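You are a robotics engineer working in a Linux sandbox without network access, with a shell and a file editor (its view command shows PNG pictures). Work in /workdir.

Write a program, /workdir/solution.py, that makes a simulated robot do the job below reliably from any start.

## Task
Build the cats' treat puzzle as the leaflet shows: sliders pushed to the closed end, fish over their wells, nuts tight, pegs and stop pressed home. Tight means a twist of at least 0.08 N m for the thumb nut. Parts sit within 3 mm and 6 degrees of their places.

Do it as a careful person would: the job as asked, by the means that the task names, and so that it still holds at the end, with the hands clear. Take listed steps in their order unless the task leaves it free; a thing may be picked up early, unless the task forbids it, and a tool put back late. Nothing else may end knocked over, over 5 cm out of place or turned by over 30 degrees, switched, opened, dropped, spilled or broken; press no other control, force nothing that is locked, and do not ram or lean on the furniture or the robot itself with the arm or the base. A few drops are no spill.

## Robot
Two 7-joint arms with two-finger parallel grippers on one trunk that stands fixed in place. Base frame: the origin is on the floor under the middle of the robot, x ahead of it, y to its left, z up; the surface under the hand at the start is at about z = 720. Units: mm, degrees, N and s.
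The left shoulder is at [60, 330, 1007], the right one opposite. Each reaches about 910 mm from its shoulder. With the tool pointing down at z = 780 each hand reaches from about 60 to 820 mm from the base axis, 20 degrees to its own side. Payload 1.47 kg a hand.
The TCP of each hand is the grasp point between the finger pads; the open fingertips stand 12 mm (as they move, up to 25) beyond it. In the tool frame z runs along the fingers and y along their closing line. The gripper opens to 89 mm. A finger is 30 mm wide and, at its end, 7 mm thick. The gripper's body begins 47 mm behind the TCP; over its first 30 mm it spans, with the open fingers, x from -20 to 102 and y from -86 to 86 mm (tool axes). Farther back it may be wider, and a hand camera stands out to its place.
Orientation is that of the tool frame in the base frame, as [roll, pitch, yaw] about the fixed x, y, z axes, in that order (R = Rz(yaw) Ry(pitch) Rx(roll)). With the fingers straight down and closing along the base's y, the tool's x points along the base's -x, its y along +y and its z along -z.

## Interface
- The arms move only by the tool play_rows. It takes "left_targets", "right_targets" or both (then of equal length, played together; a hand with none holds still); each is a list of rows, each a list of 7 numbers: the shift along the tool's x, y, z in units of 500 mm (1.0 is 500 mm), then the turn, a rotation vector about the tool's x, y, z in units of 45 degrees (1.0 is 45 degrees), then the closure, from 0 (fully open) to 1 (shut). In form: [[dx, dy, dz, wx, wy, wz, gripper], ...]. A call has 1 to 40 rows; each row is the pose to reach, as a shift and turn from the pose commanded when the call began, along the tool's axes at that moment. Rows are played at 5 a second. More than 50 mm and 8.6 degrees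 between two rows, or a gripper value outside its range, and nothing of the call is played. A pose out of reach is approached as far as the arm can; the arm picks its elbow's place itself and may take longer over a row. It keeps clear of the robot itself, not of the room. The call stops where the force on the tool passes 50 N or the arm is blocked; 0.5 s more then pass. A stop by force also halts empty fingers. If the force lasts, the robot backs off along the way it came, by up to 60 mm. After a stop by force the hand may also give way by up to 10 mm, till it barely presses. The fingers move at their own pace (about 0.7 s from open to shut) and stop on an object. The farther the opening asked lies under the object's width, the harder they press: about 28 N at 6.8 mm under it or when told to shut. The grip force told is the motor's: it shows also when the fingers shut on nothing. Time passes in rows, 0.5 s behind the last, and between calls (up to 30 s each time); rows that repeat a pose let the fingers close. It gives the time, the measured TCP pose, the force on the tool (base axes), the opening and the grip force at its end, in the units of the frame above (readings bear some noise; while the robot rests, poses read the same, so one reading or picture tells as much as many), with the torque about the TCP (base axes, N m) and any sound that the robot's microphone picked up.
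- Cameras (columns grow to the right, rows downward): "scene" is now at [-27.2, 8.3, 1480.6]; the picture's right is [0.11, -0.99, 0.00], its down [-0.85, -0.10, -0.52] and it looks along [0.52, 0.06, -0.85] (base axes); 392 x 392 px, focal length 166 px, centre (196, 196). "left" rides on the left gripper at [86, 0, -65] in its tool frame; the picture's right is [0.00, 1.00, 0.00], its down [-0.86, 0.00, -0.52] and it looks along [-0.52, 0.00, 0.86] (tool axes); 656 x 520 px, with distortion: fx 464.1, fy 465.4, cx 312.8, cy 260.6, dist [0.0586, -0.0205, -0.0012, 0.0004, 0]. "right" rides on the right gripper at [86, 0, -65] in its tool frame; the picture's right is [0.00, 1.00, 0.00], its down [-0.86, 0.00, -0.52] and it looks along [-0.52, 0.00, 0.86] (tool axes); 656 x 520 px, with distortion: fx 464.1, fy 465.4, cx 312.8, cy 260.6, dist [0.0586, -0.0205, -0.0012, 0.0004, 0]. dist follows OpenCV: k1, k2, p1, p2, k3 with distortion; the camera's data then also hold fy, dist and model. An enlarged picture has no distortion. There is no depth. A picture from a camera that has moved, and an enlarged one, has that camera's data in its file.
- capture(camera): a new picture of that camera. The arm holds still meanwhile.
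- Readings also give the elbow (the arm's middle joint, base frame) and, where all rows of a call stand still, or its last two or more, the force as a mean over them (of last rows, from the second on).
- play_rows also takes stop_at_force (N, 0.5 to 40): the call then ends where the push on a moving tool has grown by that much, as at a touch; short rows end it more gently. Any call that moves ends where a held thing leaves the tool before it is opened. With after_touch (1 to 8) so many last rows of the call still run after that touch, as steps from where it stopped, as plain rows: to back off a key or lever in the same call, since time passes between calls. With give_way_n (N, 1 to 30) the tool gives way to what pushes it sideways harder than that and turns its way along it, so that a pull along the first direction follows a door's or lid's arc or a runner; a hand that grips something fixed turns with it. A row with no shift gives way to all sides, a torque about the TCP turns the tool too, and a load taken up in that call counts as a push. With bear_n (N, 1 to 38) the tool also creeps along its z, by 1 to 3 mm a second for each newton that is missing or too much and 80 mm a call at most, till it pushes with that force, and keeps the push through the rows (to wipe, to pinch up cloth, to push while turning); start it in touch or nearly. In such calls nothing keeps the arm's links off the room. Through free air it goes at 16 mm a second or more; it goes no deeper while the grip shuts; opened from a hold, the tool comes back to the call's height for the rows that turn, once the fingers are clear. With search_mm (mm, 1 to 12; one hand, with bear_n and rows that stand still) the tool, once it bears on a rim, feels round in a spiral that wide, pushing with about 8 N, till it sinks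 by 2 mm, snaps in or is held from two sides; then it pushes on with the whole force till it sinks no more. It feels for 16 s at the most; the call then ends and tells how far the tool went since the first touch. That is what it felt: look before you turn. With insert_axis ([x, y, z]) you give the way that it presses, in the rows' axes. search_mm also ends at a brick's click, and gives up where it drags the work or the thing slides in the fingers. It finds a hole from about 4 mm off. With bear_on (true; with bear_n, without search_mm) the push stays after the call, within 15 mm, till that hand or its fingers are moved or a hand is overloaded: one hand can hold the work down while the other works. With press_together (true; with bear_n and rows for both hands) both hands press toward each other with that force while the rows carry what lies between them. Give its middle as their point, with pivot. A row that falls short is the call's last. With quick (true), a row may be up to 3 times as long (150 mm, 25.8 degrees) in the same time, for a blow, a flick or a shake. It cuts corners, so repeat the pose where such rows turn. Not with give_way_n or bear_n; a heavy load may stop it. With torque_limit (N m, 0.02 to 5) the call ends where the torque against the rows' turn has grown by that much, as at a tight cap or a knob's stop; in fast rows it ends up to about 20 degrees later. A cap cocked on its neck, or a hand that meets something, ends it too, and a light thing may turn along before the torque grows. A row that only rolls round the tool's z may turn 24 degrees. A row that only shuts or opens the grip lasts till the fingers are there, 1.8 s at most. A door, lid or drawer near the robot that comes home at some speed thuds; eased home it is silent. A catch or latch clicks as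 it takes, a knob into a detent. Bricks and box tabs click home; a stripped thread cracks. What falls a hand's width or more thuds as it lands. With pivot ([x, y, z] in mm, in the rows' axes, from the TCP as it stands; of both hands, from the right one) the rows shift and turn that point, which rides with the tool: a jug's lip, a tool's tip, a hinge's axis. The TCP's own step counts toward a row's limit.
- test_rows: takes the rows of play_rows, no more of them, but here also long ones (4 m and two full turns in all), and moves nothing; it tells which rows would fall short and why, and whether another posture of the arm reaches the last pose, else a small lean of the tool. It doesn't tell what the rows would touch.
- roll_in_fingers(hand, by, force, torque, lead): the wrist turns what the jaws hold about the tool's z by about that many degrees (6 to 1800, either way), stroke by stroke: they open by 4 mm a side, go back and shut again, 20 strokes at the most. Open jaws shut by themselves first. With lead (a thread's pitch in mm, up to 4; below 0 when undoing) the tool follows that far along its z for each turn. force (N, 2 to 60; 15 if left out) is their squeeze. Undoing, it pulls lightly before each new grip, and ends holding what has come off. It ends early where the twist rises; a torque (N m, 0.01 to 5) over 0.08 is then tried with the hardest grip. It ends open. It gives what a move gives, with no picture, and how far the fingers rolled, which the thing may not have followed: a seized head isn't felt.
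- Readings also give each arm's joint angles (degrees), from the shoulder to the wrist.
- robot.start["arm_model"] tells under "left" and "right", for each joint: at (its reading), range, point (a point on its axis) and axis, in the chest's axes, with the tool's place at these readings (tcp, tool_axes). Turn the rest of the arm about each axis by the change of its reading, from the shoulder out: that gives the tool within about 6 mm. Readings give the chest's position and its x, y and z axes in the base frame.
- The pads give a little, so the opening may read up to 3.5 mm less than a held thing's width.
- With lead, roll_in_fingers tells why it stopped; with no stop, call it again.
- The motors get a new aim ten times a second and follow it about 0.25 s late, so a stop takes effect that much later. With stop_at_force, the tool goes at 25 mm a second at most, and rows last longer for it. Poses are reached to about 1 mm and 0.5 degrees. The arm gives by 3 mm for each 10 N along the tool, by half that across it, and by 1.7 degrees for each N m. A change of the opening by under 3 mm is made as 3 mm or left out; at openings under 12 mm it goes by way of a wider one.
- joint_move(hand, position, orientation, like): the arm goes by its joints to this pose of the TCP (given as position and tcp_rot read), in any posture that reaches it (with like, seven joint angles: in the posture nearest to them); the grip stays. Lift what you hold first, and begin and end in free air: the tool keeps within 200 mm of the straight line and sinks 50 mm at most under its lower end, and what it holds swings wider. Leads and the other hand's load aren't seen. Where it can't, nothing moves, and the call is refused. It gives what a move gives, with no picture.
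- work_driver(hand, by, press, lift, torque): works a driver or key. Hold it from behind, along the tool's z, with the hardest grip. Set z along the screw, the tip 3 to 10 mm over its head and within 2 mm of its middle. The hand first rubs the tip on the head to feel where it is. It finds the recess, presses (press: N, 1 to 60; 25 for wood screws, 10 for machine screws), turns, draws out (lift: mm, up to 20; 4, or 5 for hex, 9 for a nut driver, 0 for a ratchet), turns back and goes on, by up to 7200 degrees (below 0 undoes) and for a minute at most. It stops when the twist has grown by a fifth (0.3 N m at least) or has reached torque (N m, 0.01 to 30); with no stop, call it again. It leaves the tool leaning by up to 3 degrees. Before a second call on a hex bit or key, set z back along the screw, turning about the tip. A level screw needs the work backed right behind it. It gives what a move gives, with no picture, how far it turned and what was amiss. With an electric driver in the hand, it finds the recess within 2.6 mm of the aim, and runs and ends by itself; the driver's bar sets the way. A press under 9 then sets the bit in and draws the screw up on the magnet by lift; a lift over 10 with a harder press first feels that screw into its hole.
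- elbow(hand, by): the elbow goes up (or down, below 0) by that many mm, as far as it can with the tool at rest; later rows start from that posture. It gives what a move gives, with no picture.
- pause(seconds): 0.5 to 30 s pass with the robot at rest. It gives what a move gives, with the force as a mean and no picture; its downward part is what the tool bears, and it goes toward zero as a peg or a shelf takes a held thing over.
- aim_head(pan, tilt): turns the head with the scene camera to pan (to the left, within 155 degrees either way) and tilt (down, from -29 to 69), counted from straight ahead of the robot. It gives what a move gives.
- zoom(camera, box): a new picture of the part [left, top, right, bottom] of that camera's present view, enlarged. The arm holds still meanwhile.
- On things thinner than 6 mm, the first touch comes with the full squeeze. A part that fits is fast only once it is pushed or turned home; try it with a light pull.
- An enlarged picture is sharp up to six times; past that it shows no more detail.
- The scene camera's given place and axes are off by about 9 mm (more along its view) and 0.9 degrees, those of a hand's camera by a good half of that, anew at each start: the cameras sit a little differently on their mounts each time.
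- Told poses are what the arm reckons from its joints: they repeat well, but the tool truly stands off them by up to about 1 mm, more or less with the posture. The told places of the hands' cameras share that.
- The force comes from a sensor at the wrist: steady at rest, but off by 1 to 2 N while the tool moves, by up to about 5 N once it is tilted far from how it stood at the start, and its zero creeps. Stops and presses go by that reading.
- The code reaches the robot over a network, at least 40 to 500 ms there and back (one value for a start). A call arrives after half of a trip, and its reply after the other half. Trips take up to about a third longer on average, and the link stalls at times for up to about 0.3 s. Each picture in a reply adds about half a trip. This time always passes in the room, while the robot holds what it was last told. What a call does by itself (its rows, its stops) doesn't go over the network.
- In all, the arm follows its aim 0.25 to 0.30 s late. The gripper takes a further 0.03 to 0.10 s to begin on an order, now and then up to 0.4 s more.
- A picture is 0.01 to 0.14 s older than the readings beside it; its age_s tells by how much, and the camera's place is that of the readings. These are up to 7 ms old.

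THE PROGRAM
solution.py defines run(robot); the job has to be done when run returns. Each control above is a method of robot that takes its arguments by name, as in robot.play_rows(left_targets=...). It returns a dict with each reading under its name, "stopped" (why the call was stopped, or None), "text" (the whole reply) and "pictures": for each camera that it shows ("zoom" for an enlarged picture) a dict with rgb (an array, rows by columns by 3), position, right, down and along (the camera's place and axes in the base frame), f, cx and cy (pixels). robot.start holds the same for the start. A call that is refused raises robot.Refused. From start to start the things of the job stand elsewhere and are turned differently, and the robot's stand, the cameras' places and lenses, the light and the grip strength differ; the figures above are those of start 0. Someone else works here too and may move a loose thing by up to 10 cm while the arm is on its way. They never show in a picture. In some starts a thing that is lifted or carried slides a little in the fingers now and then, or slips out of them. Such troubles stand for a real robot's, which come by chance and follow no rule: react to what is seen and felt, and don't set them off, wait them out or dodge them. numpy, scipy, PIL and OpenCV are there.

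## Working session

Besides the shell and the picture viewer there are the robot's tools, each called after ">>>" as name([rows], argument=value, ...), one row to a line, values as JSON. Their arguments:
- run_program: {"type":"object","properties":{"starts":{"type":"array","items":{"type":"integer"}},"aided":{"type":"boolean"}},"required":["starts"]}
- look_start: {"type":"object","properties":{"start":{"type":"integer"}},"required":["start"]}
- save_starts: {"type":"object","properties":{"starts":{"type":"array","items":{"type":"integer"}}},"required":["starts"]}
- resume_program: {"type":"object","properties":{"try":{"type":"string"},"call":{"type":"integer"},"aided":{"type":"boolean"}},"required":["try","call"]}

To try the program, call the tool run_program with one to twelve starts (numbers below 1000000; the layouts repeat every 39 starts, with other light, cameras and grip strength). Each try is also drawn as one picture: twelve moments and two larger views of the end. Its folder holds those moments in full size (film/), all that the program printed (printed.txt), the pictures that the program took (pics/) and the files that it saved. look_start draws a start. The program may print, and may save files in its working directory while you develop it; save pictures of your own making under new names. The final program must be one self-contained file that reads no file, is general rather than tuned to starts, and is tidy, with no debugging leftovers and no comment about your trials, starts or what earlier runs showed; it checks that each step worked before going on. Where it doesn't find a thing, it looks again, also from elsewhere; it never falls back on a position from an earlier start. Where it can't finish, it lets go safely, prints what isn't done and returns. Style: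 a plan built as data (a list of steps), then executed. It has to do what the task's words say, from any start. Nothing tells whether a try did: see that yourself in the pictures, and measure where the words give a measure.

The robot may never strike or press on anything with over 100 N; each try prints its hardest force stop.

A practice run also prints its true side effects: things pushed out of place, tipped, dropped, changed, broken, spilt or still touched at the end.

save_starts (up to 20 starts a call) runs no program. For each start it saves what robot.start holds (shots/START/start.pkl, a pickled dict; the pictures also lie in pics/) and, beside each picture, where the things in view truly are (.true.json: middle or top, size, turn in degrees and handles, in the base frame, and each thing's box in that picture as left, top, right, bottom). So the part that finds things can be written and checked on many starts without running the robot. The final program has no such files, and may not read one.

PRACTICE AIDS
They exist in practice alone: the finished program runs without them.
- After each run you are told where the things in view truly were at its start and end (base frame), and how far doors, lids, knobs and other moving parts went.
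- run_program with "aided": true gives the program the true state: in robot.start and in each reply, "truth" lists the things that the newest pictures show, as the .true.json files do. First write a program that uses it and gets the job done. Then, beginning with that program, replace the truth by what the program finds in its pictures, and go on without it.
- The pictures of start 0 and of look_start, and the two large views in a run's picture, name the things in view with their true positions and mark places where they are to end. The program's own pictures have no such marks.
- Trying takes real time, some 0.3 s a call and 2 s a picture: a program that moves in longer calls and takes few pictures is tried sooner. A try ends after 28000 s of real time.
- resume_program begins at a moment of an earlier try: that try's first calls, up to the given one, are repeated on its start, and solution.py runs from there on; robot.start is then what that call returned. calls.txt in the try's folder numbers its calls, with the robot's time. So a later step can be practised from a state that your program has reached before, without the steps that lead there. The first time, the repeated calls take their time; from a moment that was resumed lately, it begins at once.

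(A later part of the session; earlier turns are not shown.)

```bash
cd /workdir; cat src/c_vision.py
```

```text
# ---------------------------------------------------------------- pictures

# Each colour is one or more ranges of hue (degrees), saturation and value (0 to 1).
COLOURS = {
    "grey": [((-61, 301), (-1, 0.08), (0.24, 2))],
    "wood": [((27, 46), (0.3, 0.7), (0.25, 2)), ((27, 60), (0.2, 0.7), (0.88, 2))],
    "brown": [((10, 28), (0.2, 0.72), (0.08, 0.7))],
    "orange": [((15, 36), (0.69, 2), (0.3, 2)), ((18, 31), (0.42, 2), (0.7, 2))],
    "yellow": [((36, 62), (0.62, 2), (0.1, 2)), ((39, 62), (0.35, 2), (0.1, 0.88))],
    "pale yellow": [((39, 66), (0.25, 2), (0.88, 2))],
    "green": [((85, 135), (0.2, 2), (0.08, 2))],
    "teal": [((138, 192), (0.2, 2), (0.05, 2))],
    "blue": [((205, 232), (0.22, 2), (0.08, 2))],
    "pink": [((-35, -6), (0.17, 0.75), (0.1, 2))],
    "red": [((-6, 12), (0.35, 2), (0.1, 2))],
}


def camera_pose(picture):
    pose = shift(*picture["position"])
    axes = np.c_[picture["right"], picture["down"], picture["along"]]
    pose[:3, :3] = Rotation.from_matrix(axes).as_matrix()
    return pose


class View:
    """A picture with its camera."""

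    def __init__(self, picture, correction=np.eye(4), gains=None):
        self.told = camera_pose(picture)
        self.pose = self.told @ correction
        self.focal = np.array([picture["f"], picture.get("fy", picture["f"])])
        self.centre = np.array([picture["cx"], picture["cy"]]) - 0.5
        self.dist = np.array(picture.get("dist", np.zeros(5)), float)
        rgb = cv2.GaussianBlur(picture["rgb"].astype(np.float32), (0, 0), 0.7)
        self.gains = self.white_balance(rgb) if gains is None else gains
        self.rgb = rgb * self.gains
        self.shape = rgb.shape[:2]
        hue, self.saturation, self.value = cv2.split(cv2.cvtColor(self.rgb / 255, cv2.COLOR_RGB2HSV))
        self.hue = np.where(hue > 300, hue - 360, hue)
        dark = (self.value < 0.24) & (self.saturation * self.value < 0.05)
        self.fingers = self.joined_to_the_foot(dark)
        self.masks = {}

    @staticmethod
    def white_balance(rgb):
        """The gains that make the table grey."""
        pixels = rgb[::4, ::4].reshape(-1, 3)
        top, bottom = pixels.max(axis=1), pixels.min(axis=1)
        greys = pixels[(top > 70) & (top < 215) & (bottom > 0.76 * top)]
        if len(greys) < 100:
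            return np.ones(3, np.float32)
        return np.median(greys[:, 1:2] / greys, axis=0)

    @staticmethod
    def joined_to_the_foot(mask):
        """The blobs that reach the picture's lower edge, as the fingers do."""
        _, labels = cv2.connectedComponents(cv2.morphologyEx(mask.view(np.uint8), cv2.MORPH_OPEN, np.ones((5, 5))))
        return np.isin(labels, labels[-1][labels[-1] > 0])

    def bright(self):
        """Pixels that are whiter than the table around them."""
        blue, pale = self.rgb[..., 2], (self.saturation < 0.15) & (self.value > 0.27)
        level = np.percentile(blue[pale], 40) if pale.mean() > 0.15 else 110
        around = np.clip(np.where(pale, blue, level)[::8, ::8], 0, 1.15 * level)
        around = cv2.medianBlur(np.minimum(around, 255).astype(np.uint8), 31)
        return (blue > 1.2 * cv2.resize(around, self.shape[::-1])) & (self.saturation < 0.25)

    def white(self):
        """White plastic is bright in the light and has a warm tint in the shade."""
        red, green, blue = cv2.split(cv2.GaussianBlur(self.rgb, (0, 0), 1.0))
        warm = ((red + green) / 2 > 1.045 * blue) & (self.saturation < 0.27) & (self.value > 0.27)
        return cv2.morphologyEx((warm | self.bright()).view(np.uint8), cv2.MORPH_OPEN,
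                                np.ones((5, 5))).view(bool)

    def mask(self, colour):
        if colour not in self.masks:
            channels = self.hue, self.saturation, self.value
            self.masks[colour] = self.white() if colour == "white" else np.any(
                [np.all([(low < channel) & (channel < high) for channel, (low, high) in zip(channels, box)],
                        axis=0) for box in COLOURS[colour]], axis=0) & ~self.fingers
        return self.masks[colour]

    def project(self, points, camera=None):
        """Pixels of points; those far outside the field of view land far outside the picture."""
        local = placed(inverse(self.pose if camera is None else camera), points)
        x, y = np.moveaxis(local[..., :2] / np.maximum(local[..., 2:], 5.0), -1, 0)
        k1, k2, p1, p2 = self.dist[:4]
        r2 = np.minimum(x * x + y * y, 1.2)
        radial = 1 + k1 * r2 + k2 * r2 * r2
        u = x * radial + 2 * p1 * x * y + p2 * (r2 + 2 * x * x)
        v = y * radial + 2 * p2 * x * y + p1 * (r2 + 2 * y * y)
        return np.stack([u, v], axis=-1) * self.focal + self.centre

    def rays(self, pixels):
        scaled = (np.reshape(pixels, (-1, 1, 2)) - self.centre) / self.focal
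        ideal = cv2.undistortPoints(scaled, np.eye(3), self.dist)[:, 0]
        return np.c_[ideal, np.ones(len(ideal))] @ self.pose[:3, :3].T

    def on_level(self, pixels, z):
        """Where the rays of pixels meet the level z."""
        rays, eye = self.rays(pixels), self.pose[:3, 3]
        return eye + rays * ((z - eye[2]) / np.minimum(rays[:, 2:], -1e-3))

    def inside(self, pixels, margin=3):
        return ((pixels > margin) & (pixels < np.array(self.shape[::-1]) - 1 - margin)).all(axis=-1)

    def sample(self, image, pixels):
        return map_coordinates(image, [pixels[..., 1], pixels[..., 0]], order=1, mode="nearest",
                               output=np.float32)

    def silhouette(self, pieces, pose, camera=None):
        """The pixels that a body of convex pieces covers."""
        image = np.zeros(self.shape, np.uint8)
        for piece in pieces:
            pixels = np.clip(self.project(placed(pose, piece), camera), -4000, 4000)
            hull = cv2.convexHull(np.round(pixels * 16).astype(np.int32))
            cv2.fillConvexPoly(image, hull, 1, shift=4)
        return image.astype(bool)


# ---------------------------------------------------------------- fitting models to edges

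STEP = 0.5
EDGE_NOISE = 1.5
Matches = namedtuple("Matches", "points pixels normals tried")


def strongest(response, steps, least):
    """Per row, where the response peaks (near the middle is preferred) and whether it counts."""
    rows = np.arange(len(response))
    weighted = response * (1 - 0.5 * (steps / steps[-1]) ** 2)
    k = weighted[:, 1:-1].argmax(axis=1) + 1
    before, peak, after = (response[rows, k + i] for i in (-1, 0, 1))
    bend = np.minimum(before - 2 * peak + after, -1e-6)
    offsets = steps[k] + STEP * np.clip((before - after) / (2 * bend), -1, 1)
    return offsets, peak > least


def match_falls(view, image, edges, pose, reach, ground, camera=None):
    """Match model edges to places where image falls on leaving the material marked in ground."""
    points, outward, ground = edges[:, :3], edges[:, 3:], ground.view(np.uint8)
    pixels = view.project(placed(pose, points), camera)
    along = view.project(placed(pose, points + 0.1 * np.cross(outward[:, 3:], outward[:, :3])),
                         camera) - pixels
    across = view.project(placed(pose, points + 0.1 * outward[:, :3]), camera) - pixels
    normals = along[:, ::-1] * [1, -1]
    normals *= np.sign((normals * across).sum(axis=1, keepdims=True))
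    normals /= np.linalg.norm(normals, axis=1, keepdims=True) + 1e-9
    steps = np.arange(-reach - 1, reach + 1.01, STEP)
    lines = pixels[:, None] + normals[:, None] * steps[:, None]
    fall = view.sample(image, lines - normals[:, None]) - view.sample(image, lines + normals[:, None])
    fall *= view.sample(ground, lines - 3 * normals[:, None]) > 0.5
    offsets, good = strongest(fall, steps, 10.0)
    tried = view.inside(pixels, reach + 4) & (view.sample(ground, lines).max(axis=1) > 0.5)
    good &= tried
    found = pixels + normals * offsets[:, None]
    return Matches(points[good], found[good], normals[good], int(tried.sum()))


def misfit(view, matches, pose, camera=None):
    """How many pixels each matched edge lies off its model."""
    pixels = view.project(placed(pose, matches.points), camera)
    return ((pixels - matches.pixels) * matches.normals).sum(axis=1)


def solve(residuals, start, sigmas, softness, rounds=3):
    """Robust Gauss-Newton; sigmas tell how far from zero each unknown is expected."""
    x, sigmas = np.array(start, float), np.asarray(sigmas, float)
    errors = residuals(x)
    slopes = np.array([residuals(x + step) - errors for step in 0.01 * np.eye(len(x))]).T / 0.01
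    for _ in range(rounds):
        weighted = slopes.T / (1 + (errors / softness) ** 2) / EDGE_NOISE ** 2
        x -= np.linalg.solve(weighted @ slopes + np.diag(sigmas ** -2), weighted @ errors + x / sigmas ** 2)
        errors = residuals(x)
    return x


def straight_edge(a, b, outward, spacing=6.0, face=UP):
    """Points along an edge of a face, each with the direction off the face and its normal."""
    count = max(3, int(np.linalg.norm(np.subtract(b, a)) / spacing))
    points = np.linspace(a, b, count + 2)[1:-1]
    return np.c_[points, np.tile(np.r_[outward, face], (count, 1))]


def hole_edge(centre, radius, z, count=16):
    return np.c_[ring(radius, z, *centre, count), -ring(1.0, 0.0, count=count), np.tile(UP, (count, 1))]


def widened(mask, pixels):
    return cv2.dilate(mask.view(np.uint8), np.ones((2 * pixels + 1,) * 2)).view(bool)


def board_edges():
    (x, y), z = BOARD_HALF, BOARD_TOP
    inner, outer = CHANNEL_Y + CHANNEL_HALF, CHANNEL_Y - CHANNEL_HALF
    lines = [((-x, -y), (x, -y), (0, -1)), ((-x, y), (x, y), (0, 1)), ((-x, -y), (-x, y), (-1, 0)),
             ((x, inner), (x, y), (1, 0)), ((CHANNEL_END, inner), (LIPS_END, inner), (0, -1)),
             ((CHANNEL_END, outer), (LIPS_END, outer), (0, 1)),
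             ((CHANNEL_END, outer), (CHANNEL_END, inner), (1, 0))]
    return np.vstack([straight_edge((*a, z), (*b, z), (*outward, 0)) for a, b, outward in lines]
                     + [hole_edge(centre, HOLE_RADIUS, z) for centre in PEG_HOLES]
                     + [hole_edge(centre, WELL_RADIUS, z) for centre in WELLS]
                     + [hole_edge(centre, RECESS_RADIUS, z, 48) for centre in RECESSES.values()]
                     + [hole_edge(STOP_HOLE, HOLE_RADIUS, FLOOR)])


EdgeModel = namedtuple("EdgeModel", "colour edges")
BOARD_EDGES = EdgeModel("wood", board_edges())
RACK_EDGES = EdgeModel("brown", np.vstack([hole_edge(centre, 5.8, RACK_TOP, 32) for centre in RACK_HOLES]))


def match_edges(view, model, pose, reach, hidden, camera=None):
    pixels = view.project(placed(pose, model.edges[:, :3]), camera)
    shown = view.sample(hidden.view(np.uint8), pixels) < 0.5
    return match_falls(view, view.rgb[..., 0], model.edges[shown], pose, reach, view.mask(model.colour), camera)


def finger_edges():
    """Edges of the fully open fingers in the tool's frame, as the hand camera sees them."""
    edges = []
    for side in (1, -1):
        y, inward = side * 45.3, (0, -side, 0)
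        edges += [straight_edge((-12, y, 11.1), (12, y, 11.1), UP, 1.2, inward),
                  straight_edge((-16, y, -10), (-16, y, 8), (-1, 0, 0), 1.2, inward),
                  straight_edge((15, side * 46, 9.9), (15, side * 51, 9.9), UP, 0.4, (1, 0, 0))]
    return np.vstack(edges)


FINGER_EDGES = finger_edges()


def match_outline(view, mask, pieces, pose, reach, hidden):
    """Match the outline of a body of convex pieces to the rim of mask, or to any edge if that is None."""
    hulls = []
    for piece in pieces:
        pixels = view.project(placed(pose, piece))
        order = cv2.convexHull(pixels.astype(np.float32), returnPoints=False)[:, 0]
        sides = np.roll(pixels[order], -1, axis=0) - pixels[order]
        lengths = np.linalg.norm(sides, axis=1) + 1e-9
        hulls.append((piece[order], pixels[order], sides[:, ::-1] * [1, -1] / lengths[:, None], lengths))
    spacing = max(2.0, sum(hull[3].sum() for hull in hulls) / 200)
    points, normals = [], []
    for corners, _, outward, lengths in hulls:
        ends = np.cumsum(lengths)
        marks = np.arange(0, ends[-1], spacing)
        side = np.searchsorted(ends, marks)
        share = (1 - (ends[side] - marks) / lengths[side])[:, None]
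        along = corners[side] * (1 - share) + np.roll(corners, -1, axis=0)[side] * share
        beside = view.project(placed(pose, along)) + 2.5 * outward[side]
        free = np.ones(len(along), bool)
        for _, other, directions, _ in hulls:
            free &= (beside @ directions.T - (other * directions).sum(axis=1)).max(axis=1) > 0
        points.append(along[free])
        normals.append(outward[side][free])
    points, normals = np.vstack(points), np.vstack(normals)
    pixels = view.project(placed(pose, points))
    steps = np.arange(-reach - 1, reach + 1.01, STEP)
    lines, unit = pixels[:, None] + normals[:, None] * steps[:, None], normals[:, None]
    change = np.array([view.sample(channel, lines - unit) - view.sample(channel, lines + unit)
                       for channel in np.moveaxis(view.rgb, 2, 0)])
    change = np.linalg.norm(change - 0.75 * change.mean(axis=0), axis=0)
    hidden = hidden.view(np.uint8)
    if mask is not None:
        inner, outer = (view.sample(mask.view(np.uint8), lines + away * unit) for away in (-2.5, 3))
        change *= (inner > 0.5) & (outer < 0.5)
    change *= view.sample(hidden, lines + 2 * unit) < 0.5
    offsets, good = strongest(change, steps, 2.5)
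    tried = view.inside(pixels) & (view.sample(hidden, pixels + 2 * normals) < 0.5)
    good &= tried
    found = pixels + normals * offsets[:, None]
    return Matches(points[good], found[good], normals[good], int(tried.sum()))
```

```bash
cd /workdir; cat src/d_find.py
```

```text
# ---------------------------------------------------------------- finding things

AREA = np.array([[170.0, -680.0], [1130.0, 680.0]])
CELL, BORDER = 4.0, 240.0
Sighting = namedtuple("Sighting", "pose quality")


def grid(low, high):
    xs, ys = (np.arange(a, b, CELL) for a, b in zip(low, high))
    return np.stack(np.meshgrid(xs, ys, [0.0], indexing="ij"), axis=-1)[:, :, 0]


GRID = grid(AREA[0] - BORDER, AREA[1] + BORDER)


def in_area(point):
    return bool(np.all((AREA[0] < point[:2]) & (point[:2] < AREA[1])))


def centre_of(kind, pose):
    corners = corners_of(kind)
    return placed(pose, (corners.min(axis=0) + corners.max(axis=0)) / 2)


def slid(pose, step, pivot):
    """The pose moved level by step = (x, y, turn about the vertical through a point)."""
    return about(pivot, shift(*step[:2]) @ turn("z", step[2])) @ pose


def twisted(kind, pose, angle):
    """The pose of a part after a turn about the vertical through its middle."""
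    return slid(pose, (0, 0, angle), centre_of(kind, pose)) if angle else pose


def from_above(views, masks, z):
    """For each cell of GRID on the level z: 1 where the masks show, -1 where not, 0 if unseen."""
    votes, seen = np.zeros((2,) + GRID.shape[:2], np.float32)
    for view, mask in zip(views, masks):
        pixels = view.project(GRID + z * UP)
        clear = view.inside(pixels) & (view.sample(view.fingers.view(np.uint8), pixels) < 0.5)
        votes += clear * (2 * view.sample(mask.view(np.uint8), pixels) - 1)
        seen += clear
    return votes / np.maximum(seen, 1)


def search_flat(votes, pattern, yaws):
    """Where a pattern best fits a map from above, and how well (up to 1)."""
    patch = grid((-BORDER, -BORDER), (BORDER + 1, BORDER + 1))
    best = Sighting(None, -np.inf)
    for yaw in yaws:
        template = pattern(*np.moveaxis(placed(turn("z", -yaw), patch), -1, 0)[:2]).astype(np.float32)
        scores = cv2.matchTemplate(votes, template / abs(template).sum(), cv2.TM_CCORR)
        i, j = np.unravel_index(scores.argmax(), scores.shape)
        if scores[i, j] > best.quality:
            best = Sighting(shift(*GRID[i, j, :2] + BORDER, TABLE) @ turn("z", yaw), scores[i, j])
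    return best


def board_pattern(x, y):
    outside = np.maximum(abs(x) - BOARD_HALF[0], abs(y) - BOARD_HALF[1])
    return np.select([outside < -20, outside < 0, outside < 24], [0.3, 1.0, -1.0])


def leaflet_pattern(x, y):
    outside = np.maximum(-x, abs(y) - LEAFLET_HALF)
    return np.select([x > 32, outside < 0, outside < 32], [0.0, 1.0, -1.0])


def search_board(view):
    """The board's rough pose; the coloured recesses and the dark lips tell which way round."""
    wood = view.mask("wood") | view.mask("orange")
    pose, quality = search_flat(from_above([view], [wood], TABLE + BOARD_TOP), board_pattern, range(0, 180, 4))

    def marks(candidate):
        spots = [(name.split()[0], ring(8, FLOOR, *centre)) for name, centre in RECESSES.items()]
        spots += [("brown", block(range(-130, 80, 10), (CHANNEL_Y - 17, CHANNEL_Y + 17), (BOARD_TOP,)))]
        return sum(view.sample(view.mask(colour).view(np.uint8), view.project(placed(candidate, points))).mean()
                   for colour, points in spots)

    return Sighting(max([pose, pose @ turn("z", 180.0)], key=marks), quality)


def search_leaflet(views):
    paper = [view.bright() for view in views]
    return search_flat(from_above(views, paper, TABLE), leaflet_pattern, range(-36, 37, 3))


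def fit(views, match, pose_at, sigmas, reaches):
    """Adjust the unknowns of pose_at till the edges fit; the quality is the share of them that do."""
    def residuals(at):
        return np.concatenate([misfit(view, found, pose_at(at)) for view, found in zip(views, matches)])

    x = np.zeros(len(sigmas))
    for reach in reaches:
        matches = [match(view, pose_at(x), reach) for view in views]
        x = solve(residuals, x, sigmas, reach / 3)
    return Sighting(pose_at(x), (abs(residuals(x)) < 1.5).sum() / (sum(found.tried for found in matches) + 8))


def fit_edges(view, model, pose, hidden, pivot, sigmas, reaches):
    """Refine the pose of the board or the rack, most exactly near a point."""
    return fit([view], lambda _, at, reach: match_edges(view, model, at, reach, hidden),
               lambda x: slid(pose, x, pivot), sigmas, reaches)


def calibrate(views, tools, board):
    """How a hand's camera truly sits, and the board, from views of it with the fingers open."""
    mount = from_vector(np.mean([to_vector(inverse(tool) @ view.told) for tool, view in zip(tools, views)], axis=0))
    darkness = -np.max([view.rgb.max(axis=2) for view in views], axis=0)
    sigmas = np.r_[50, 50, 50, 5, 5, 5, 1, 1, 1, np.tile([0.5, 0.5, 0.5, 0.03, 0.03, 0.03], len(views))]

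    def unpack(x):
        correction = from_vector(x[3:9])
        cameras = [view.told @ correction @ from_vector(wobble) for view, wobble in zip(views, x[9:].reshape(-1, 6))]
        return slid(board, x[:3], board[:3, 3]), cameras, correction

    def residuals(x):
        pose, cameras, correction = unpack(x)
        return np.concatenate([misfit(view, found, pose, camera) for view, found, camera in zip(views, edges, cameras)]
                              + [misfit(views[0], fingers, np.eye(4), mount @ correction)])

    x = np.zeros(len(sigmas))
    poses = [fit_edges(view, BOARD_EDGES, board, view.fingers, board[:3, 3], (30, 30, 5), (30, 20, 12, 6)).pose
             for view in views]
    cameras, correction = [view.told for view in views], np.eye(4)
    for reach in (8, 8, 4, 2, 2):
        edges = [match_edges(view, BOARD_EDGES, pose, reach, view.fingers, camera)
                 for view, pose, camera in zip(views, poses, cameras)]
        fingers = match_falls(views[0], darkness, FINGER_EDGES, np.eye(4), 3 * reach, darkness > -70, mount @ correction)
        x = solve(residuals, x, sigmas, reach / 4, rounds=5)
        pose, cameras, correction = unpack(x)
        poses = [pose] * len(views)
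    quality = (abs(residuals(x)) < 1).sum() / (sum(found.tried for found in edges) + fingers.tried + 8)
    return correction, Sighting(pose, quality)


def overlap(view, pieces, pose, mask, hidden):
    """The share of a part that is in sight, and the share of that which has its colour."""
    pixels = np.vstack([view.project(placed(pose, piece)) for piece in pieces])
    body = view.silhouette(pieces, pose)
    shown = body & ~hidden
    return view.inside(pixels, 0).mean() * shown.sum() / (body.sum() + 1), (shown & mask).sum() / (shown.sum() + 1)


def fit_outline(view, pieces, pose_at, sigmas, reaches, mask, hidden):
    return fit([view], lambda _, at, reach: match_outline(view, mask, pieces, at, reach, hidden),
               pose_at, sigmas, reaches)


def fit_any_edges(view, pieces, pose_at, sigmas, hidden):
    """Fit without regard to colour, which fails in the shade and in light thrown back by the wood."""
    pose = fit_outline(view, pieces, pose_at, sigmas, (10, 6, 3), None, hidden).pose
    matches = match_outline(view, None, pieces, pose, 8, hidden)
    return Sighting(pose, (abs(misfit(view, matches, pose)) < 1.5).sum() / (matches.tried + 8))


def fit_part(view, kind, pose, mask, hidden, reaches=(6, 3, 2)):
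    """Refine the pose of a part at rest."""
    turns = kind.symmetry is not ROUND or not is_upright(pose)
    start, pivot = pose, centre_of(kind, pose)
    pose, quality = fit_outline(view, kind.pieces, lambda x: slid(start, x, pivot), (10, 10, 10 if turns else 0.01),
                                reaches, mask, hidden)
    shown, coloured = overlap(view, kind.pieces, pose, mask, hidden)
    return Sighting(pose, quality * coloured ** 2 * min(1.0, shown / 0.7) ** 2)


def either_way(view, kind, seen, mask, hidden):
    """A pin that is seen end on looks alike both ways round; such a sighting counts for less."""
    turned_round = fit_part(view, kind, twisted(kind, seen.pose, 180), mask, hidden, (12, 6, 3, 2))
    worse, better = sorted([seen, turned_round], key=lambda sighting: sighting.quality)
    return Sighting(better.pose, better.quality * np.interp(better.quality - worse.quality, (0.08, 0.2), (0.5, 1)))


def on_the_table(view, kind, pose):
    """Whether the table shows around a part, and not the floor."""
    centre = centre_of(kind, pose)
    radius = np.linalg.norm(corners_of(kind, pose) - centre, axis=1).max()
    pixels = view.project(ring(radius + 12, TABLE, *centre[:2]))
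    pixels = pixels[view.inside(pixels) & (view.sample(view.value, pixels) > 0.24)]
    return len(pixels) > 0 and (view.sample(view.saturation, pixels) < 0.1).mean() > 0.3


def best_templates(view, kind, rests, score, corner, scale):
    """The rests, each moved to where its silhouette collects most of score, the best first."""
    found = []
    for rest in rests:
        outlines = [view.project(placed(rest, piece)) for piece in kind.pieces]
        low, high = np.vstack(outlines).min(axis=0), np.vstack(outlines).max(axis=0)
        template = np.zeros(np.minimum(np.ceil((high - low) * scale).astype(int)[::-1] + 1, score.shape), np.uint8)
        for outline in outlines:
            hull = cv2.convexHull(np.round((outline - low) * scale * 16).astype(np.int32))
            cv2.fillConvexPoly(template, hull, 1, shift=4)
        _, total, _, at = cv2.minMaxLoc(cv2.matchTemplate(score, template.astype(np.float32), cv2.TM_CCORR))
        centre = centre_of(kind, rest)
        moved = view.project(centre) + corner + (np.array(at) + 0.5) / scale - 0.5 - low
        found.append((total, shift(*view.on_level(moved, centre[2])[0] - centre) @ rest))
    return [pose for _, pose in sorted(found, key=lambda item: -item[0])]


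def find_parts(view, kind, mask):
    """Sightings of the parts of a kind that rest on the table and show in a mask."""
    hidden = view.fingers
    count, labels, boxes, middles = cv2.connectedComponentsWithStats(mask.view(np.uint8))
    middle = centre_of(kind, kind.rest)
    sightings = []
    for label in np.flatnonzero(boxes[1:, 4] > 60) + 1:
        spot = view.on_level(middles[label], TABLE + middle[2])[0]
        if not in_area(spot) or angle_between(view.pose[:3, 3] - spot, UP) > 65:
            continue
        rests = [shift(*spot) @ turn("z", yaw) @ shift(*-middle) @ kind.rest for yaw in kind.yaws]
        area = view.silhouette(kind.pieces, rests[0]).sum()
        blob = labels == label
        size = int(1.5 * np.sqrt(area))
        left, top, width, height = boxes[label, :4]
        while 0.4 * area < blob.sum() < 8 * area:
            score = np.pad(np.where(blob, 1, np.where(hidden, 0, -1)).astype(np.float32), size)
            score = score[top:top + height + 2 * size, left:left + width + 2 * size]
            scale = min(1.0, 50 / size)
            score = cv2.resize(score, None, fx=scale, fy=scale, interpolation=cv2.INTER_AREA)
            guesses = best_templates(view, kind, rests, score, np.array([left, top]) - size, scale)
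            best = max((fit_part(view, kind, pose, mask, hidden) for pose in guesses[:3]), key=lambda s: s.quality)
            if best.quality < 0.35:
                break
            sightings.append(best if is_upright(kind.rest) else either_way(view, kind, best, mask, hidden))
            blob &= ~view.silhouette(kind.pieces, best.pose)
    return [seen for seen in sightings if on_the_table(view, kind, seen.pose)]


# ---------------------------------------------------------------- finding a part that lies anyhow

def colour_peaks(views, masks, region, size):
    """The spots over a region of GRID in which most views show a patch of the masks, the best first."""
    levels = TABLE + np.arange(8.0, 70.0, 10.0)
    votes = region * np.array([cv2.GaussianBlur(sum(from_above([view], [mask], z) for view, mask in zip(views, masks)),
                                                (0, 0), size / 5 / CELL) for z in levels])
    peaks = []
    while votes.max() > 0.1 and len(peaks) < 3:
        level, i, j = np.unravel_index(votes.argmax(), votes.shape)
        peaks.append(GRID[i, j] + levels[level] * UP)
        votes[:, np.linalg.norm(GRID - GRID[i, j], axis=2) < size] = 0
    return peaks


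def coverage(views, masks, kind, pose):
    """The pixels of a part's silhouettes that lie in the masks, less half of those that do not."""
    total = 0.0
    for view, mask in zip(views, masks):
        body = view.silhouette(kind.pieces, pose) & ~view.fingers
        total += 1.5 * np.count_nonzero(body & mask) - 0.5 * np.count_nonzero(body)
    return total


def fit_in_all(views, masks, kind, pose, level=False):
    """Refine a pose in all its six freedoms, or only in the three that keep it level."""
    pivot, mask_of = centre_of(kind, pose), dict(zip(views, masks))

    def match(view, at, reach):
        return match_outline(view, mask_of[view], kind.pieces, at, reach, view.fingers)

    def pose_at(x):
        return slid(pose, x, pivot) if level else about(pivot, from_vector(x)) @ pose

    seen = fit(views, match, pose_at, (10, 10, 20) if level else (10, 10, 10, 20, 20, 20), (14, 10, 6, 4, 2))
    shown, coloured = np.transpose([overlap(view, kind.pieces, seen.pose, mask, view.fingers)
                                    for view, mask in zip(views, masks)])
    return Sighting(seen.pose, seen.quality * (shown @ coloured) / max(shown.sum(), 0.8))


def mark_shows(views, kind, pose):
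    """From -1 to 1: how well the mark shows in the views that face it."""
    if kind.mark is None:
        return 0.0
    centre = placed(pose, kind.mark.mean(axis=0))
    facing = [view for view in views
              if angle_between(view.pose[:3, 3] - centre, centre - centre_of(kind, pose)) < 75]
    room = corners_of(kind)[:, 1].max() - kind.mark[:, 1].max()
    fits = [fit_outline(view, [kind.mark], lambda x: pose @ shift(*x), [room / 3] * 3, (room, room, 3), None, view.fingers)
            for view in facing]
    return 2 * np.mean([seen.quality for seen in fits]) - 1 if fits else 0.0


def fit_anyhow(views, masks, kind, spot):
    """The pose that best explains the masks around a spot."""
    spins = {ROUND: ONE_WAY, HALF_TURN: range(0, 180, 45), ONE_WAY: range(0, 360, 45)}[kind.symmetry]
    middle = shift(*-kind.pieces[0].mean(axis=0))
    seeds = [shift(*spot) @ turn("z", side) @ turn("y", tipped) @ turn("z", spin - side) @ middle
             for tipped in (0, 30, 60, 90, 120, 150, 180) for side in (range(0, 360, 30) if tipped % 180 else (0,))
             for spin in spins]
    seeds.sort(key=lambda pose: -coverage(views, masks, kind, pose))
    fitted = [fit_in_all(views, masks, kind, pose) for pose in seeds[:16]]
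    best = max(fitted, key=lambda seen: seen.quality).pose
    widest = max(kind.pieces, key=lambda piece: piece[:, 1].max())
    upside_down = best @ about(widest[:, 2].mean() * UP, turn("x", 180.0))
    fitted.append(fit_in_all(views, masks, kind, upside_down))

    def merit(seen):
        return seen.quality + 0.15 * mark_shows(views, kind, seen.pose) + 0.02 * seen.pose[2, 2]

    return max((seen for seen in fitted if corners_of(kind, seen.pose)[:, 2].min() > TABLE - 6), key=merit,
               default=Sighting(None, 0.0))


def laid_to_rest(kind, pose):
    """The nearest pose in which a part rests on the table as it usually does."""
    rest = turn("z", heading(pose[:3, :3] @ kind.rest[0, :3])) @ kind.rest
    return shift(*(centre_of(kind, pose) - centre_of(kind, rest))[:2], TABLE) @ rest
```

```bash
cd /workdir; cat src/e_arm.py src/f_hand.py
```

```text
# ---------------------------------------------------------------- a model of the arms

SIDES = {"left": 1, "right": -1}
UPPER_ARM = np.array([52.5, 0.0, 293.0])
FOREARM = np.array([-77.5, 0.0, 342.5])
WRIST_TO_TCP = np.array([-76.0, 0.0, 247.0])
JOINT_LOW = np.array([-175, -116, -175, -3, -175, -95, -175.0])
JOINT_HIGH = np.array([175, 118, 175, 181, 175, 178, 175.0])
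LAST_JOINT = np.arange(-172.0, 173.0, 2.0)
UNDO_LAST_JOINT = turn("z", -LAST_JOINT - 180)[:, :3, :3]
FULL_OPENING = 89.0
EASY_REACH = 638.0


def shoulder(side):
    return np.array([60.0, 330.0 * SIDES[side], 1007.0])


def joint_signs(side):
    """The left arm counts every other joint the other way round."""
    return np.array([-SIDES[side], 1] * 4)[:7]


def links(side, joints):
    """The frames of the elbow, the wrist and the tool."""
    q = joints * joint_signs(side)
    elbow = shift(*shoulder(side)) @ turn("z", q[0]) @ turn("y", q[1]) @ turn("z", q[2]) @ shift(*UPPER_ARM)
    wrist = elbow @ turn("y", q[3]) @ shift(*FOREARM) @ turn("z", q[4]) @ turn("y", q[5])
    return elbow, wrist, wrist @ shift(*WRIST_TO_TCP) @ turn("z", q[6] + 180)


def posture(side, tool):
    """The easiest joint angles that reach a pose and how awkward they are, or (None, inf)."""
    hand = tool[:3, :3] @ UNDO_LAST_JOINT
    back = shoulder(side) - tool[:3, 3] + hand @ WRIST_TO_TCP
    upper, fore = np.linalg.norm(UPPER_ARM), np.linalg.norm(FOREARM)
    stretch = ((back ** 2).sum(axis=1) - upper ** 2 - fore ** 2) / (2 * upper * fore)
    near = stretch < 0.985
    if not near.any():
        return None, np.inf
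    hand, back, stretch, q7 = hand[near], back[near], stretch[near], LAST_JOINT[near]
    q4 = np.degrees(np.arccos(np.maximum(stretch, -1)) + np.arctan2(*UPPER_ARM[::2]) - np.arctan2(*FOREARM[::2]))
    unbend = turn("y", -q4)[:, :3, :3]
    in_forearm, in_hand = -(unbend @ UPPER_ARM + FOREARM), np.einsum("nji,nj->ni", hand, back)
    sine = -in_hand[:, 1] / in_forearm[:, 0]
    q5 = np.degrees(np.arcsin(np.clip(sine, -1, 1)))
    q6 = wrap(np.degrees(np.arctan2(in_forearm[:, 0] * np.cos(np.radians(q5)), in_forearm[:, 2])
                         - np.arctan2(in_hand[:, 0], in_hand[:, 2])))
    arm = hand @ (turn("y", -q6) @ turn("z", -q5))[:, :3, :3] @ unbend
    way = np.where(arm[:, 2, 0] > 0, -1, 1)
    q1 = np.degrees(np.arctan2(way * arm[:, 1, 2], way * arm[:, 0, 2]))
    q2 = way * np.degrees(np.arccos(np.clip(arm[:, 2, 2], -1, 1)))
    q3 = np.degrees(np.arctan2(way * arm[:, 2, 1], -way * arm[:, 2, 0]))
    joints = np.c_[q1, q2, q3, q4, q5, q6, q7]
    room = np.minimum(joints - JOINT_LOW, JOINT_HIGH - joints).min(axis=1)
    cost = ((q5 / 45) ** 2 + (q3 / 60) ** 2 + (np.maximum(0, 45 - room) / 16) ** 2
            + (np.maximum(0, stretch - 0.85) / 0.07) ** 2)
    cost[(abs(sine) > 0.97) | (room < 8) | (arm[:, 2] @ UPPER_ARM < -40)] = np.inf
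    best = cost.argmin()
    return (joints[best] * joint_signs(side), cost[best]) if np.isfinite(cost[best]) else (None, np.inf)


def drawn_in(side, joints, tool):
    """A pose that lies off that of some joints, shifted toward the shoulder if the arm would be stretched."""
    _, wrist, tip = (frame[:3, 3] - shoulder(side) for frame in links(side, joints))
    reach = max(EASY_REACH, np.linalg.norm(wrist))
    wrist = wrist + tool[:3, 3] - shoulder(side) - tip
    share = np.sqrt(max(0.0, reach ** 2 - wrist[2] ** 2)) / np.linalg.norm(wrist[:2])
    return shift(*min(0.0, share - 1) * wrist[:2]) @ tool


def skin(xs, ys, zs, spacing=12.0):
    """Points on the faces of a box."""
    points = block(*[np.linspace(low, high, 2 + int(abs(high - low) / spacing)) for low, high in (xs, ys, zs)])
    return points[((points == points.min(axis=0)) | (points == points.max(axis=0))).any(axis=1)]


HOUSING = np.vstack([skin((-25, 25), (-53, 53), (-75, -42)), skin((-38, 38), (-53, 53), (-150, -70), 18),
                     skin((-61, -30), (-18, 18), (-113, -69)), skin((40, 108), (-21, 21), (-103, -53))])
BALL = np.array([point / np.linalg.norm(point) for point in skin((-1, 1), (-1, 1), (-1, 1), 0.9)])


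@functools.lru_cache(maxsize=None)
def gripper_points(*openings):
    """Points on the gripper in the tool's frame, with the fingers at each of these openings."""
    points = [HOUSING]
    for opening in openings:
        half, tip, knuckle = opening / 2, fingertip(opening), np.interp(opening, (0, FULL_OPENING), (60, 88))
        finger = np.vstack([skin((-PAD_HALF, PAD_HALF), (half, half + 7), (tip - 38, tip), 8),
                            skin((-10, 10), (half + 7, half + 14), (tip - 45, tip - 8)),
                            skin((-14, 14), (half + 14, half + 32), (-45, -18)),
                            skin((-14, 14), (half + 32, knuckle), (-60, -31))])
        points += [finger, finger * [1, -1, 1]]
    return np.vstack(points)


def arm_points(side, joints):
    """Points on the wrist and the forearm."""
    elbow, wrist, _ = links(side, joints)
    centres = np.vstack([placed(wrist, [(0, -40, 0), (0, 40, 0), (-76, 0, 0), (-76, 0, 40), (-76, 0, 80)]),
                         np.linspace(wrist[:3, 3], elbow[:3, 3], 8)])
    return (centres[:, None] + 52 * BALL).reshape(-1, 3)


class Relief:
    """How high things stand over each spot of the table, widened by several margins."""

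    CELL, CORNER, SHAPE = 2.0, np.array([0.0, -900.0]), (900, 650)
    MARGINS = (0, 4, 8, 14, 26)

    def __init__(self, bodies, ground=()):
        """Each piece of ground takes the place of those before it, so that it can be a hollow."""
        layers = np.full((2, *self.SHAPE), TABLE, np.float32)
        for layer, pieces in zip(layers, (ground, sorted(bodies, key=lambda corners: corners[:, 2].max()))):
            for corners in pieces:
                hull = cv2.convexHull(np.round((corners[:, :2] - self.CORNER) / self.CELL * 16).astype(np.int32))
                cv2.fillConvexPoly(layer, hull, float(corners[:, 2].max()), shift=4)
        heights = layers.max(axis=0)
        self.maps = [cv2.dilate(heights, cv2.getStructuringElement(cv2.MORPH_ELLIPSE, (margin + 1,) * 2))
                     for margin in self.MARGINS]

    def clearances(self, points):
        """For each margin, how far the points stand above everything."""
        cells = np.round((points[:, :2] - self.CORNER) / self.CELL).astype(int)
        columns, rows = np.clip(cells, 0, np.array(self.SHAPE[::-1]) - 1).T
        return np.array([(points[:, 2] - heights[rows, columns]).min() for heights in self.maps])

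    def judge(self, side, tool, openings):
        """The posture for a pose and its cost, which is infinite out of reach or in collision."""
        free = self.clearances(placed(tool, gripper_points(*openings))) > 0
        joints, cost = posture(side, tool) if free[0] else (None, np.inf)
        if joints is None:
            return None, np.inf
        arm_free = self.clearances(arm_points(side, joints)) > (0, 4, 8, 12, 20)
        return joints, cost + ~free @ (0, 8, 2, 1, 0.3) + ~arm_free @ (0, 0, 4, 2, 1) + (0 if arm_free[1] else np.inf)


# ---------------------------------------------------------------- moving a hand

# How high the gripper travels over the table, how high over things, and how far a load may slide down.
CRUISE, HEADROOM, SAG = 58.0, 18.0, 10.0
# Per newton of downward push the arm gives this far upward and outward.
GIVE_UP, GIVE_OUT = 0.5, 0.15


class Hand:
    """One arm with its gripper and its camera. pose is where it is, aim where it was told to be."""

    def __init__(self, robot, side):
        self.robot, self.side = robot, side
        self.correction, self.gains = np.eye(4), None
        self.read(robot.start)
        self.aim, self.asked, self.free_force, self.heard = self.pose, self.opening, self.force, ""

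    def read(self, reply):
        self.pose = shift(*reply[self.side + "_position"])
        self.pose[:3, :3] = Rotation.from_euler("xyz", reply[self.side + "_tcp_rot"], degrees=True).as_matrix()
        self.joints = np.array(reply[self.side + "_joint angles"])
        self.opening = reply[self.side + "_gripper_width"]
        self.force = np.array(reply[self.side + "_wrist_force"])

    def call(self, control, **arguments):
        try:
            reply = getattr(self.robot, control)(**arguments)
        except self.robot.Refused as refusal:
            raise Refused(f"{control} was refused: {refusal}") from None
        self.read(reply)
        self.heard += str(reply.get("heard", ""))
        return reply

    def look(self):
        picture = self.robot.capture(camera=self.side)["pictures"][self.side]
        return View(picture, self.correction, self.gains)

    def settle(self):
        """In free air the hand stands near its aim, so each reading tells a little about that."""
        distance, angle = gap(self.aim, self.pose)
        share = 0.25 if distance < 2 and angle < 1 else 1.0
        self.aim = self.aim @ from_vector(share * to_vector(inverse(self.aim) @ self.pose))
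        self.free_force = self.force

    def push(self):
        return self.force - self.free_force

    def rows(self, poses):
        """The rows that lead through poses; their turn may grow past half a circle."""
        closure = float(np.clip(1 - self.asked / FULL_OPENING, 0, 1))
        rows, turned_by = [], np.zeros(3)
        for pose in poses:
            offset, short_way = np.split(to_vector(inverse(self.aim) @ pose), 2)
            long_way = short_way * (1 - 360 / max(np.linalg.norm(short_way), 1e-6))
            turned_by = min(short_way, long_way, key=lambda vector: np.linalg.norm(vector - turned_by))
            rows.append([*(offset / 500).tolist(), *(turned_by / 45).tolist(), closure])
        return {self.side + "_targets": rows}

    def divide(self, corners, step):
        """The way through some poses, in steps that rows can take."""
        poses = [self.aim]
        for corner in corners:
            start, vector = poses[-1], to_vector(inverse(poses[-1]) @ corner)
            count = 1 + int(max(np.linalg.norm(vector[:3]) / step, np.linalg.norm(vector[3:]) / 7.5))
            poses += [start @ from_vector(vector * (i + 1) / count) for i in range(count)]
        return poses[1:]

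    def move(self, *corners, step=42.0, slack=12.0):
        """Go through some poses in free air."""
        poses = self.divide(corners, step)
        while poses:
            stopped = self.call("play_rows", **self.rows(poses[:40]))["stopped"]
            self.aim = poses[:40][-1]
            if stopped or gap(self.pose, self.aim)[0] > slack:
                self.aim = self.pose
                raise Trouble(f"the {self.side} hand did not arrive: {stopped or 'it fell short'}")
            self.settle()
            poses = self.divide(poses[40:], step + 5)

    def feel(self, goal, force, step=2.0):
        """Go straight and slowly toward a pose; tells whether the push grew by force on the way."""
        line = goal[:3, 3] - self.aim[:3, 3]
        poses = self.divide([goal], max(step, np.linalg.norm(line) / 39))
        stopped = self.call("play_rows", **self.rows(poses), stop_at_force=force)["stopped"]
        lacking = (goal[:3, 3] - self.pose[:3, 3]) @ line / (line @ line + 1e-9) if stopped else 0.0
        self.aim = shift(*-lacking * line) @ goal
        return bool(stopped)

    def rise(self, height):
        """Go straight up from where the hand is; if it stood under load, that takes a second go."""
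        goal = raised(self.aim, height + self.pose[2, 3] - self.aim[2, 3])
        self.move(goal, step=20.0, slack=40.0)
        if goal[2, 3] - self.pose[2, 3] > 5:
            self.move(goal, step=20.0, slack=40.0)

    def grip(self, opening):
        self.asked = opening
        self.call("play_rows", **self.rows([self.aim]))

    def search_hole(self, radius):
        """Bear down and feel round in a spiral, then ease off."""
        self.call("play_rows", **self.rows([self.aim] * 3), bear_n=9, search_mm=radius,
                  insert_axis=(-UP @ self.aim[:3, :3]).tolist())
        self.aim = raised(self.pose, -GIVE_UP * max(0.0, self.push()[2]))
        self.ease_off(self.pose)

    def ease_off(self, pose):
        """Take the load off the hand, which stays at its height over a pose."""
        level = raised(pose, self.pose[2, 3] - pose[2, 3])
        self.call("play_rows", **self.rows(self.divide([level], 6.0)))
        self.aim = level

    def press(self, force, depth):
        """Push straight down, by depth at the most, till something snaps or the push is force."""
        start = self.aim
        outward = turn("z", heading(start[:3, 3] - shoulder(self.side)))[:2, 0]
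        for _ in range(16):
            push = self.push()
            if push[2] > force or "snap" in self.heard or start[2, 3] - self.pose[2, 3] > depth:
                break
            gain = np.clip(force + 2 - push[2], 3, 6)
            sideways = 0.15 * push[:2] - (push[2] > 1.5) * GIVE_OUT * gain * outward
            upright = raised(start, self.pose[2, 3] - start[2, 3])
            aim = shift(*sideways, -GIVE_UP * gain) @ self.aim @ inverse(self.pose) @ upright
            stopped = self.call("play_rows", **self.rows([aim]))["stopped"]
            self.aim = self.pose if stopped else aim
            if stopped:
                break
        self.ease_off(start)
        return "snap" in self.heard

    def roll(self, by, torque):
        """Screw what is between the fingers on, or off; tells whether the twist rose to torque."""
        reply = self.call("roll_in_fingers", hand=self.side, by=by, force=15, torque=torque, lead=float(np.sign(by)))
        self.aim = self.pose
        return "torque asked" in (reply["stopped"] or "")

    def way(self, goal, joints, relief, load):
        """Poses along the joints' straight way to a goal, lifted and drawn in to clear the relief."""
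        shares = np.linspace(0, 1, 3 + int(abs(joints - self.joints).max() / 5))
        postures = self.joints + shares[:, None] * (joints - self.joints)
        tools = [self.aim] + [links(self.side, q)[2] for q in postures[1:-1]] + [goal]
        gripper = gripper_points(round(self.opening), round(self.asked))
        own = np.vstack([gripper, load, load + SAG * -UP @ self.aim[:3, :3]])
        least = np.array([TABLE + CRUISE - placed(tool, gripper)[:, 2].min() for tool in tools])
        bodies = [np.vstack([placed(tool, own), arm_points(self.side, q)]) for tool, q in zip(tools, postures)]
        spots = np.array([tool[:3, 3] for tool in tools])
        inward = (shoulder(self.side) - spots) * [1, 1, 0]
        inward *= np.sin(np.pi * shares)[:, None] / np.linalg.norm(inward, axis=1, keepdims=True)
        apart = np.linalg.norm(spots[:, None, :2] - spots[:, :2], axis=2)
        options = []
        for pull in (0, 100, 200):
            needs = np.array([HEADROOM - relief.clearances(body + pull * towards) for body, towards in zip(bodies, inward)])
            for margin, penalty in ((-1, 0), (-2, 40), (-3, 100)):
                lifts = np.maximum(needs[:, margin], least) - 0.5 * np.maximum(0, apart - 30)
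                lifts = np.maximum(0, lifts.max(axis=1))
                options.append((lifts.max() + penalty + pull / 2, pull * inward + lifts[:, None] * UP))
            if options[0][0] < 90:
                break
        offsets = min(options, key=lambda option: option[0])[1]
        return [drawn_in(self.side, q, shift(*offset) @ tool) for q, offset, tool in zip(postures, offsets, tools)]

    def swing(self, goal, joints):
        """Go by the joints, in stages that keep the tool near the straight line."""
        count = 2 + int(abs(joints - self.joints).max() / 70)
        stages, spots = np.linspace(self.joints, joints, count), np.linspace(self.aim[:3, 3], goal[:3, 3], count)
        poses = [links(self.side, stage)[2] for stage in stages[:-1]] + [goal]
        for stage, spot, pose in list(zip(stages, spots, poses))[1:]:
            orientation = Rotation.from_matrix(pose[:3, :3]).as_euler("xyz", degrees=True)
            try:
                stopped = self.call("joint_move", hand=self.side, position=spot.tolist(),
                                    orientation=orientation.tolist(), like=stage.tolist())["stopped"]
            except Refused:
                continue
            self.aim = shift(*spot - pose[:3, 3]) @ pose
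            self.settle()
            if stopped:
                raise Trouble(f"the {self.side} hand did not arrive: {stopped}")
        if gap(self.pose, goal)[0] > 12 or gap(self.pose, goal)[1] > 10:
            raise OutOfReach(f"the {self.side} hand found no way to its goal")

    def travel(self, goal, relief, load=np.zeros((0, 3))):
        """Go to a pose over the things on the table, and arrive in an easy posture."""
        joints, _ = posture(self.side, goal)
        if joints is None:
            raise OutOfReach(f"the {self.side} hand cannot reach its goal")
        way = self.way(goal, joints, relief, load)
        if gap(self.aim, way[0])[0] > 5:
            self.move(way[0], step=25.0, slack=30.0)
        reply = self.robot.test_rows(**self.rows(way[::-1 - len(way) // 38][::-1]))
        astray = reply.get(self.side + " hand would fall short")
        if not astray:
            self.move(*thinned(way))
            elbow = gap(links(self.side, self.joints)[0], links(self.side, joints)[0])[0]
            astray = elbow > 70 + way[-1][2, 3] - goal[2, 3] or abs(self.joints[6] - joints[6]) > 20
            way = way[-1:]
        if astray:
            height = max(pose[2, 3] for pose in way)
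            if height < TABLE + 200:
                height += 30
            if height > self.pose[2, 3] + 5:
                over_here = drawn_in(self.side, self.joints, raised(self.aim, height - self.pose[2, 3]))
                self.move(over_here, step=20.0, slack=40.0)
            self.swing(drawn_in(self.side, joints, raised(goal, height - goal[2, 3])), joints)
        if gap(self.aim, goal)[0] > 3:
            self.move(goal, step=25.0)


def thinned(poses):
    """Leave out the poses that a row can pass over."""
    kept = [poses[0]]
    for pose, following in zip(poses[1:], poses[2:]):
        distance, angle = gap(kept[-1], following)
        if distance > 40 or angle > 7.2:
            kept.append(pose)
    return kept[1:] + [poses[-1]]
```

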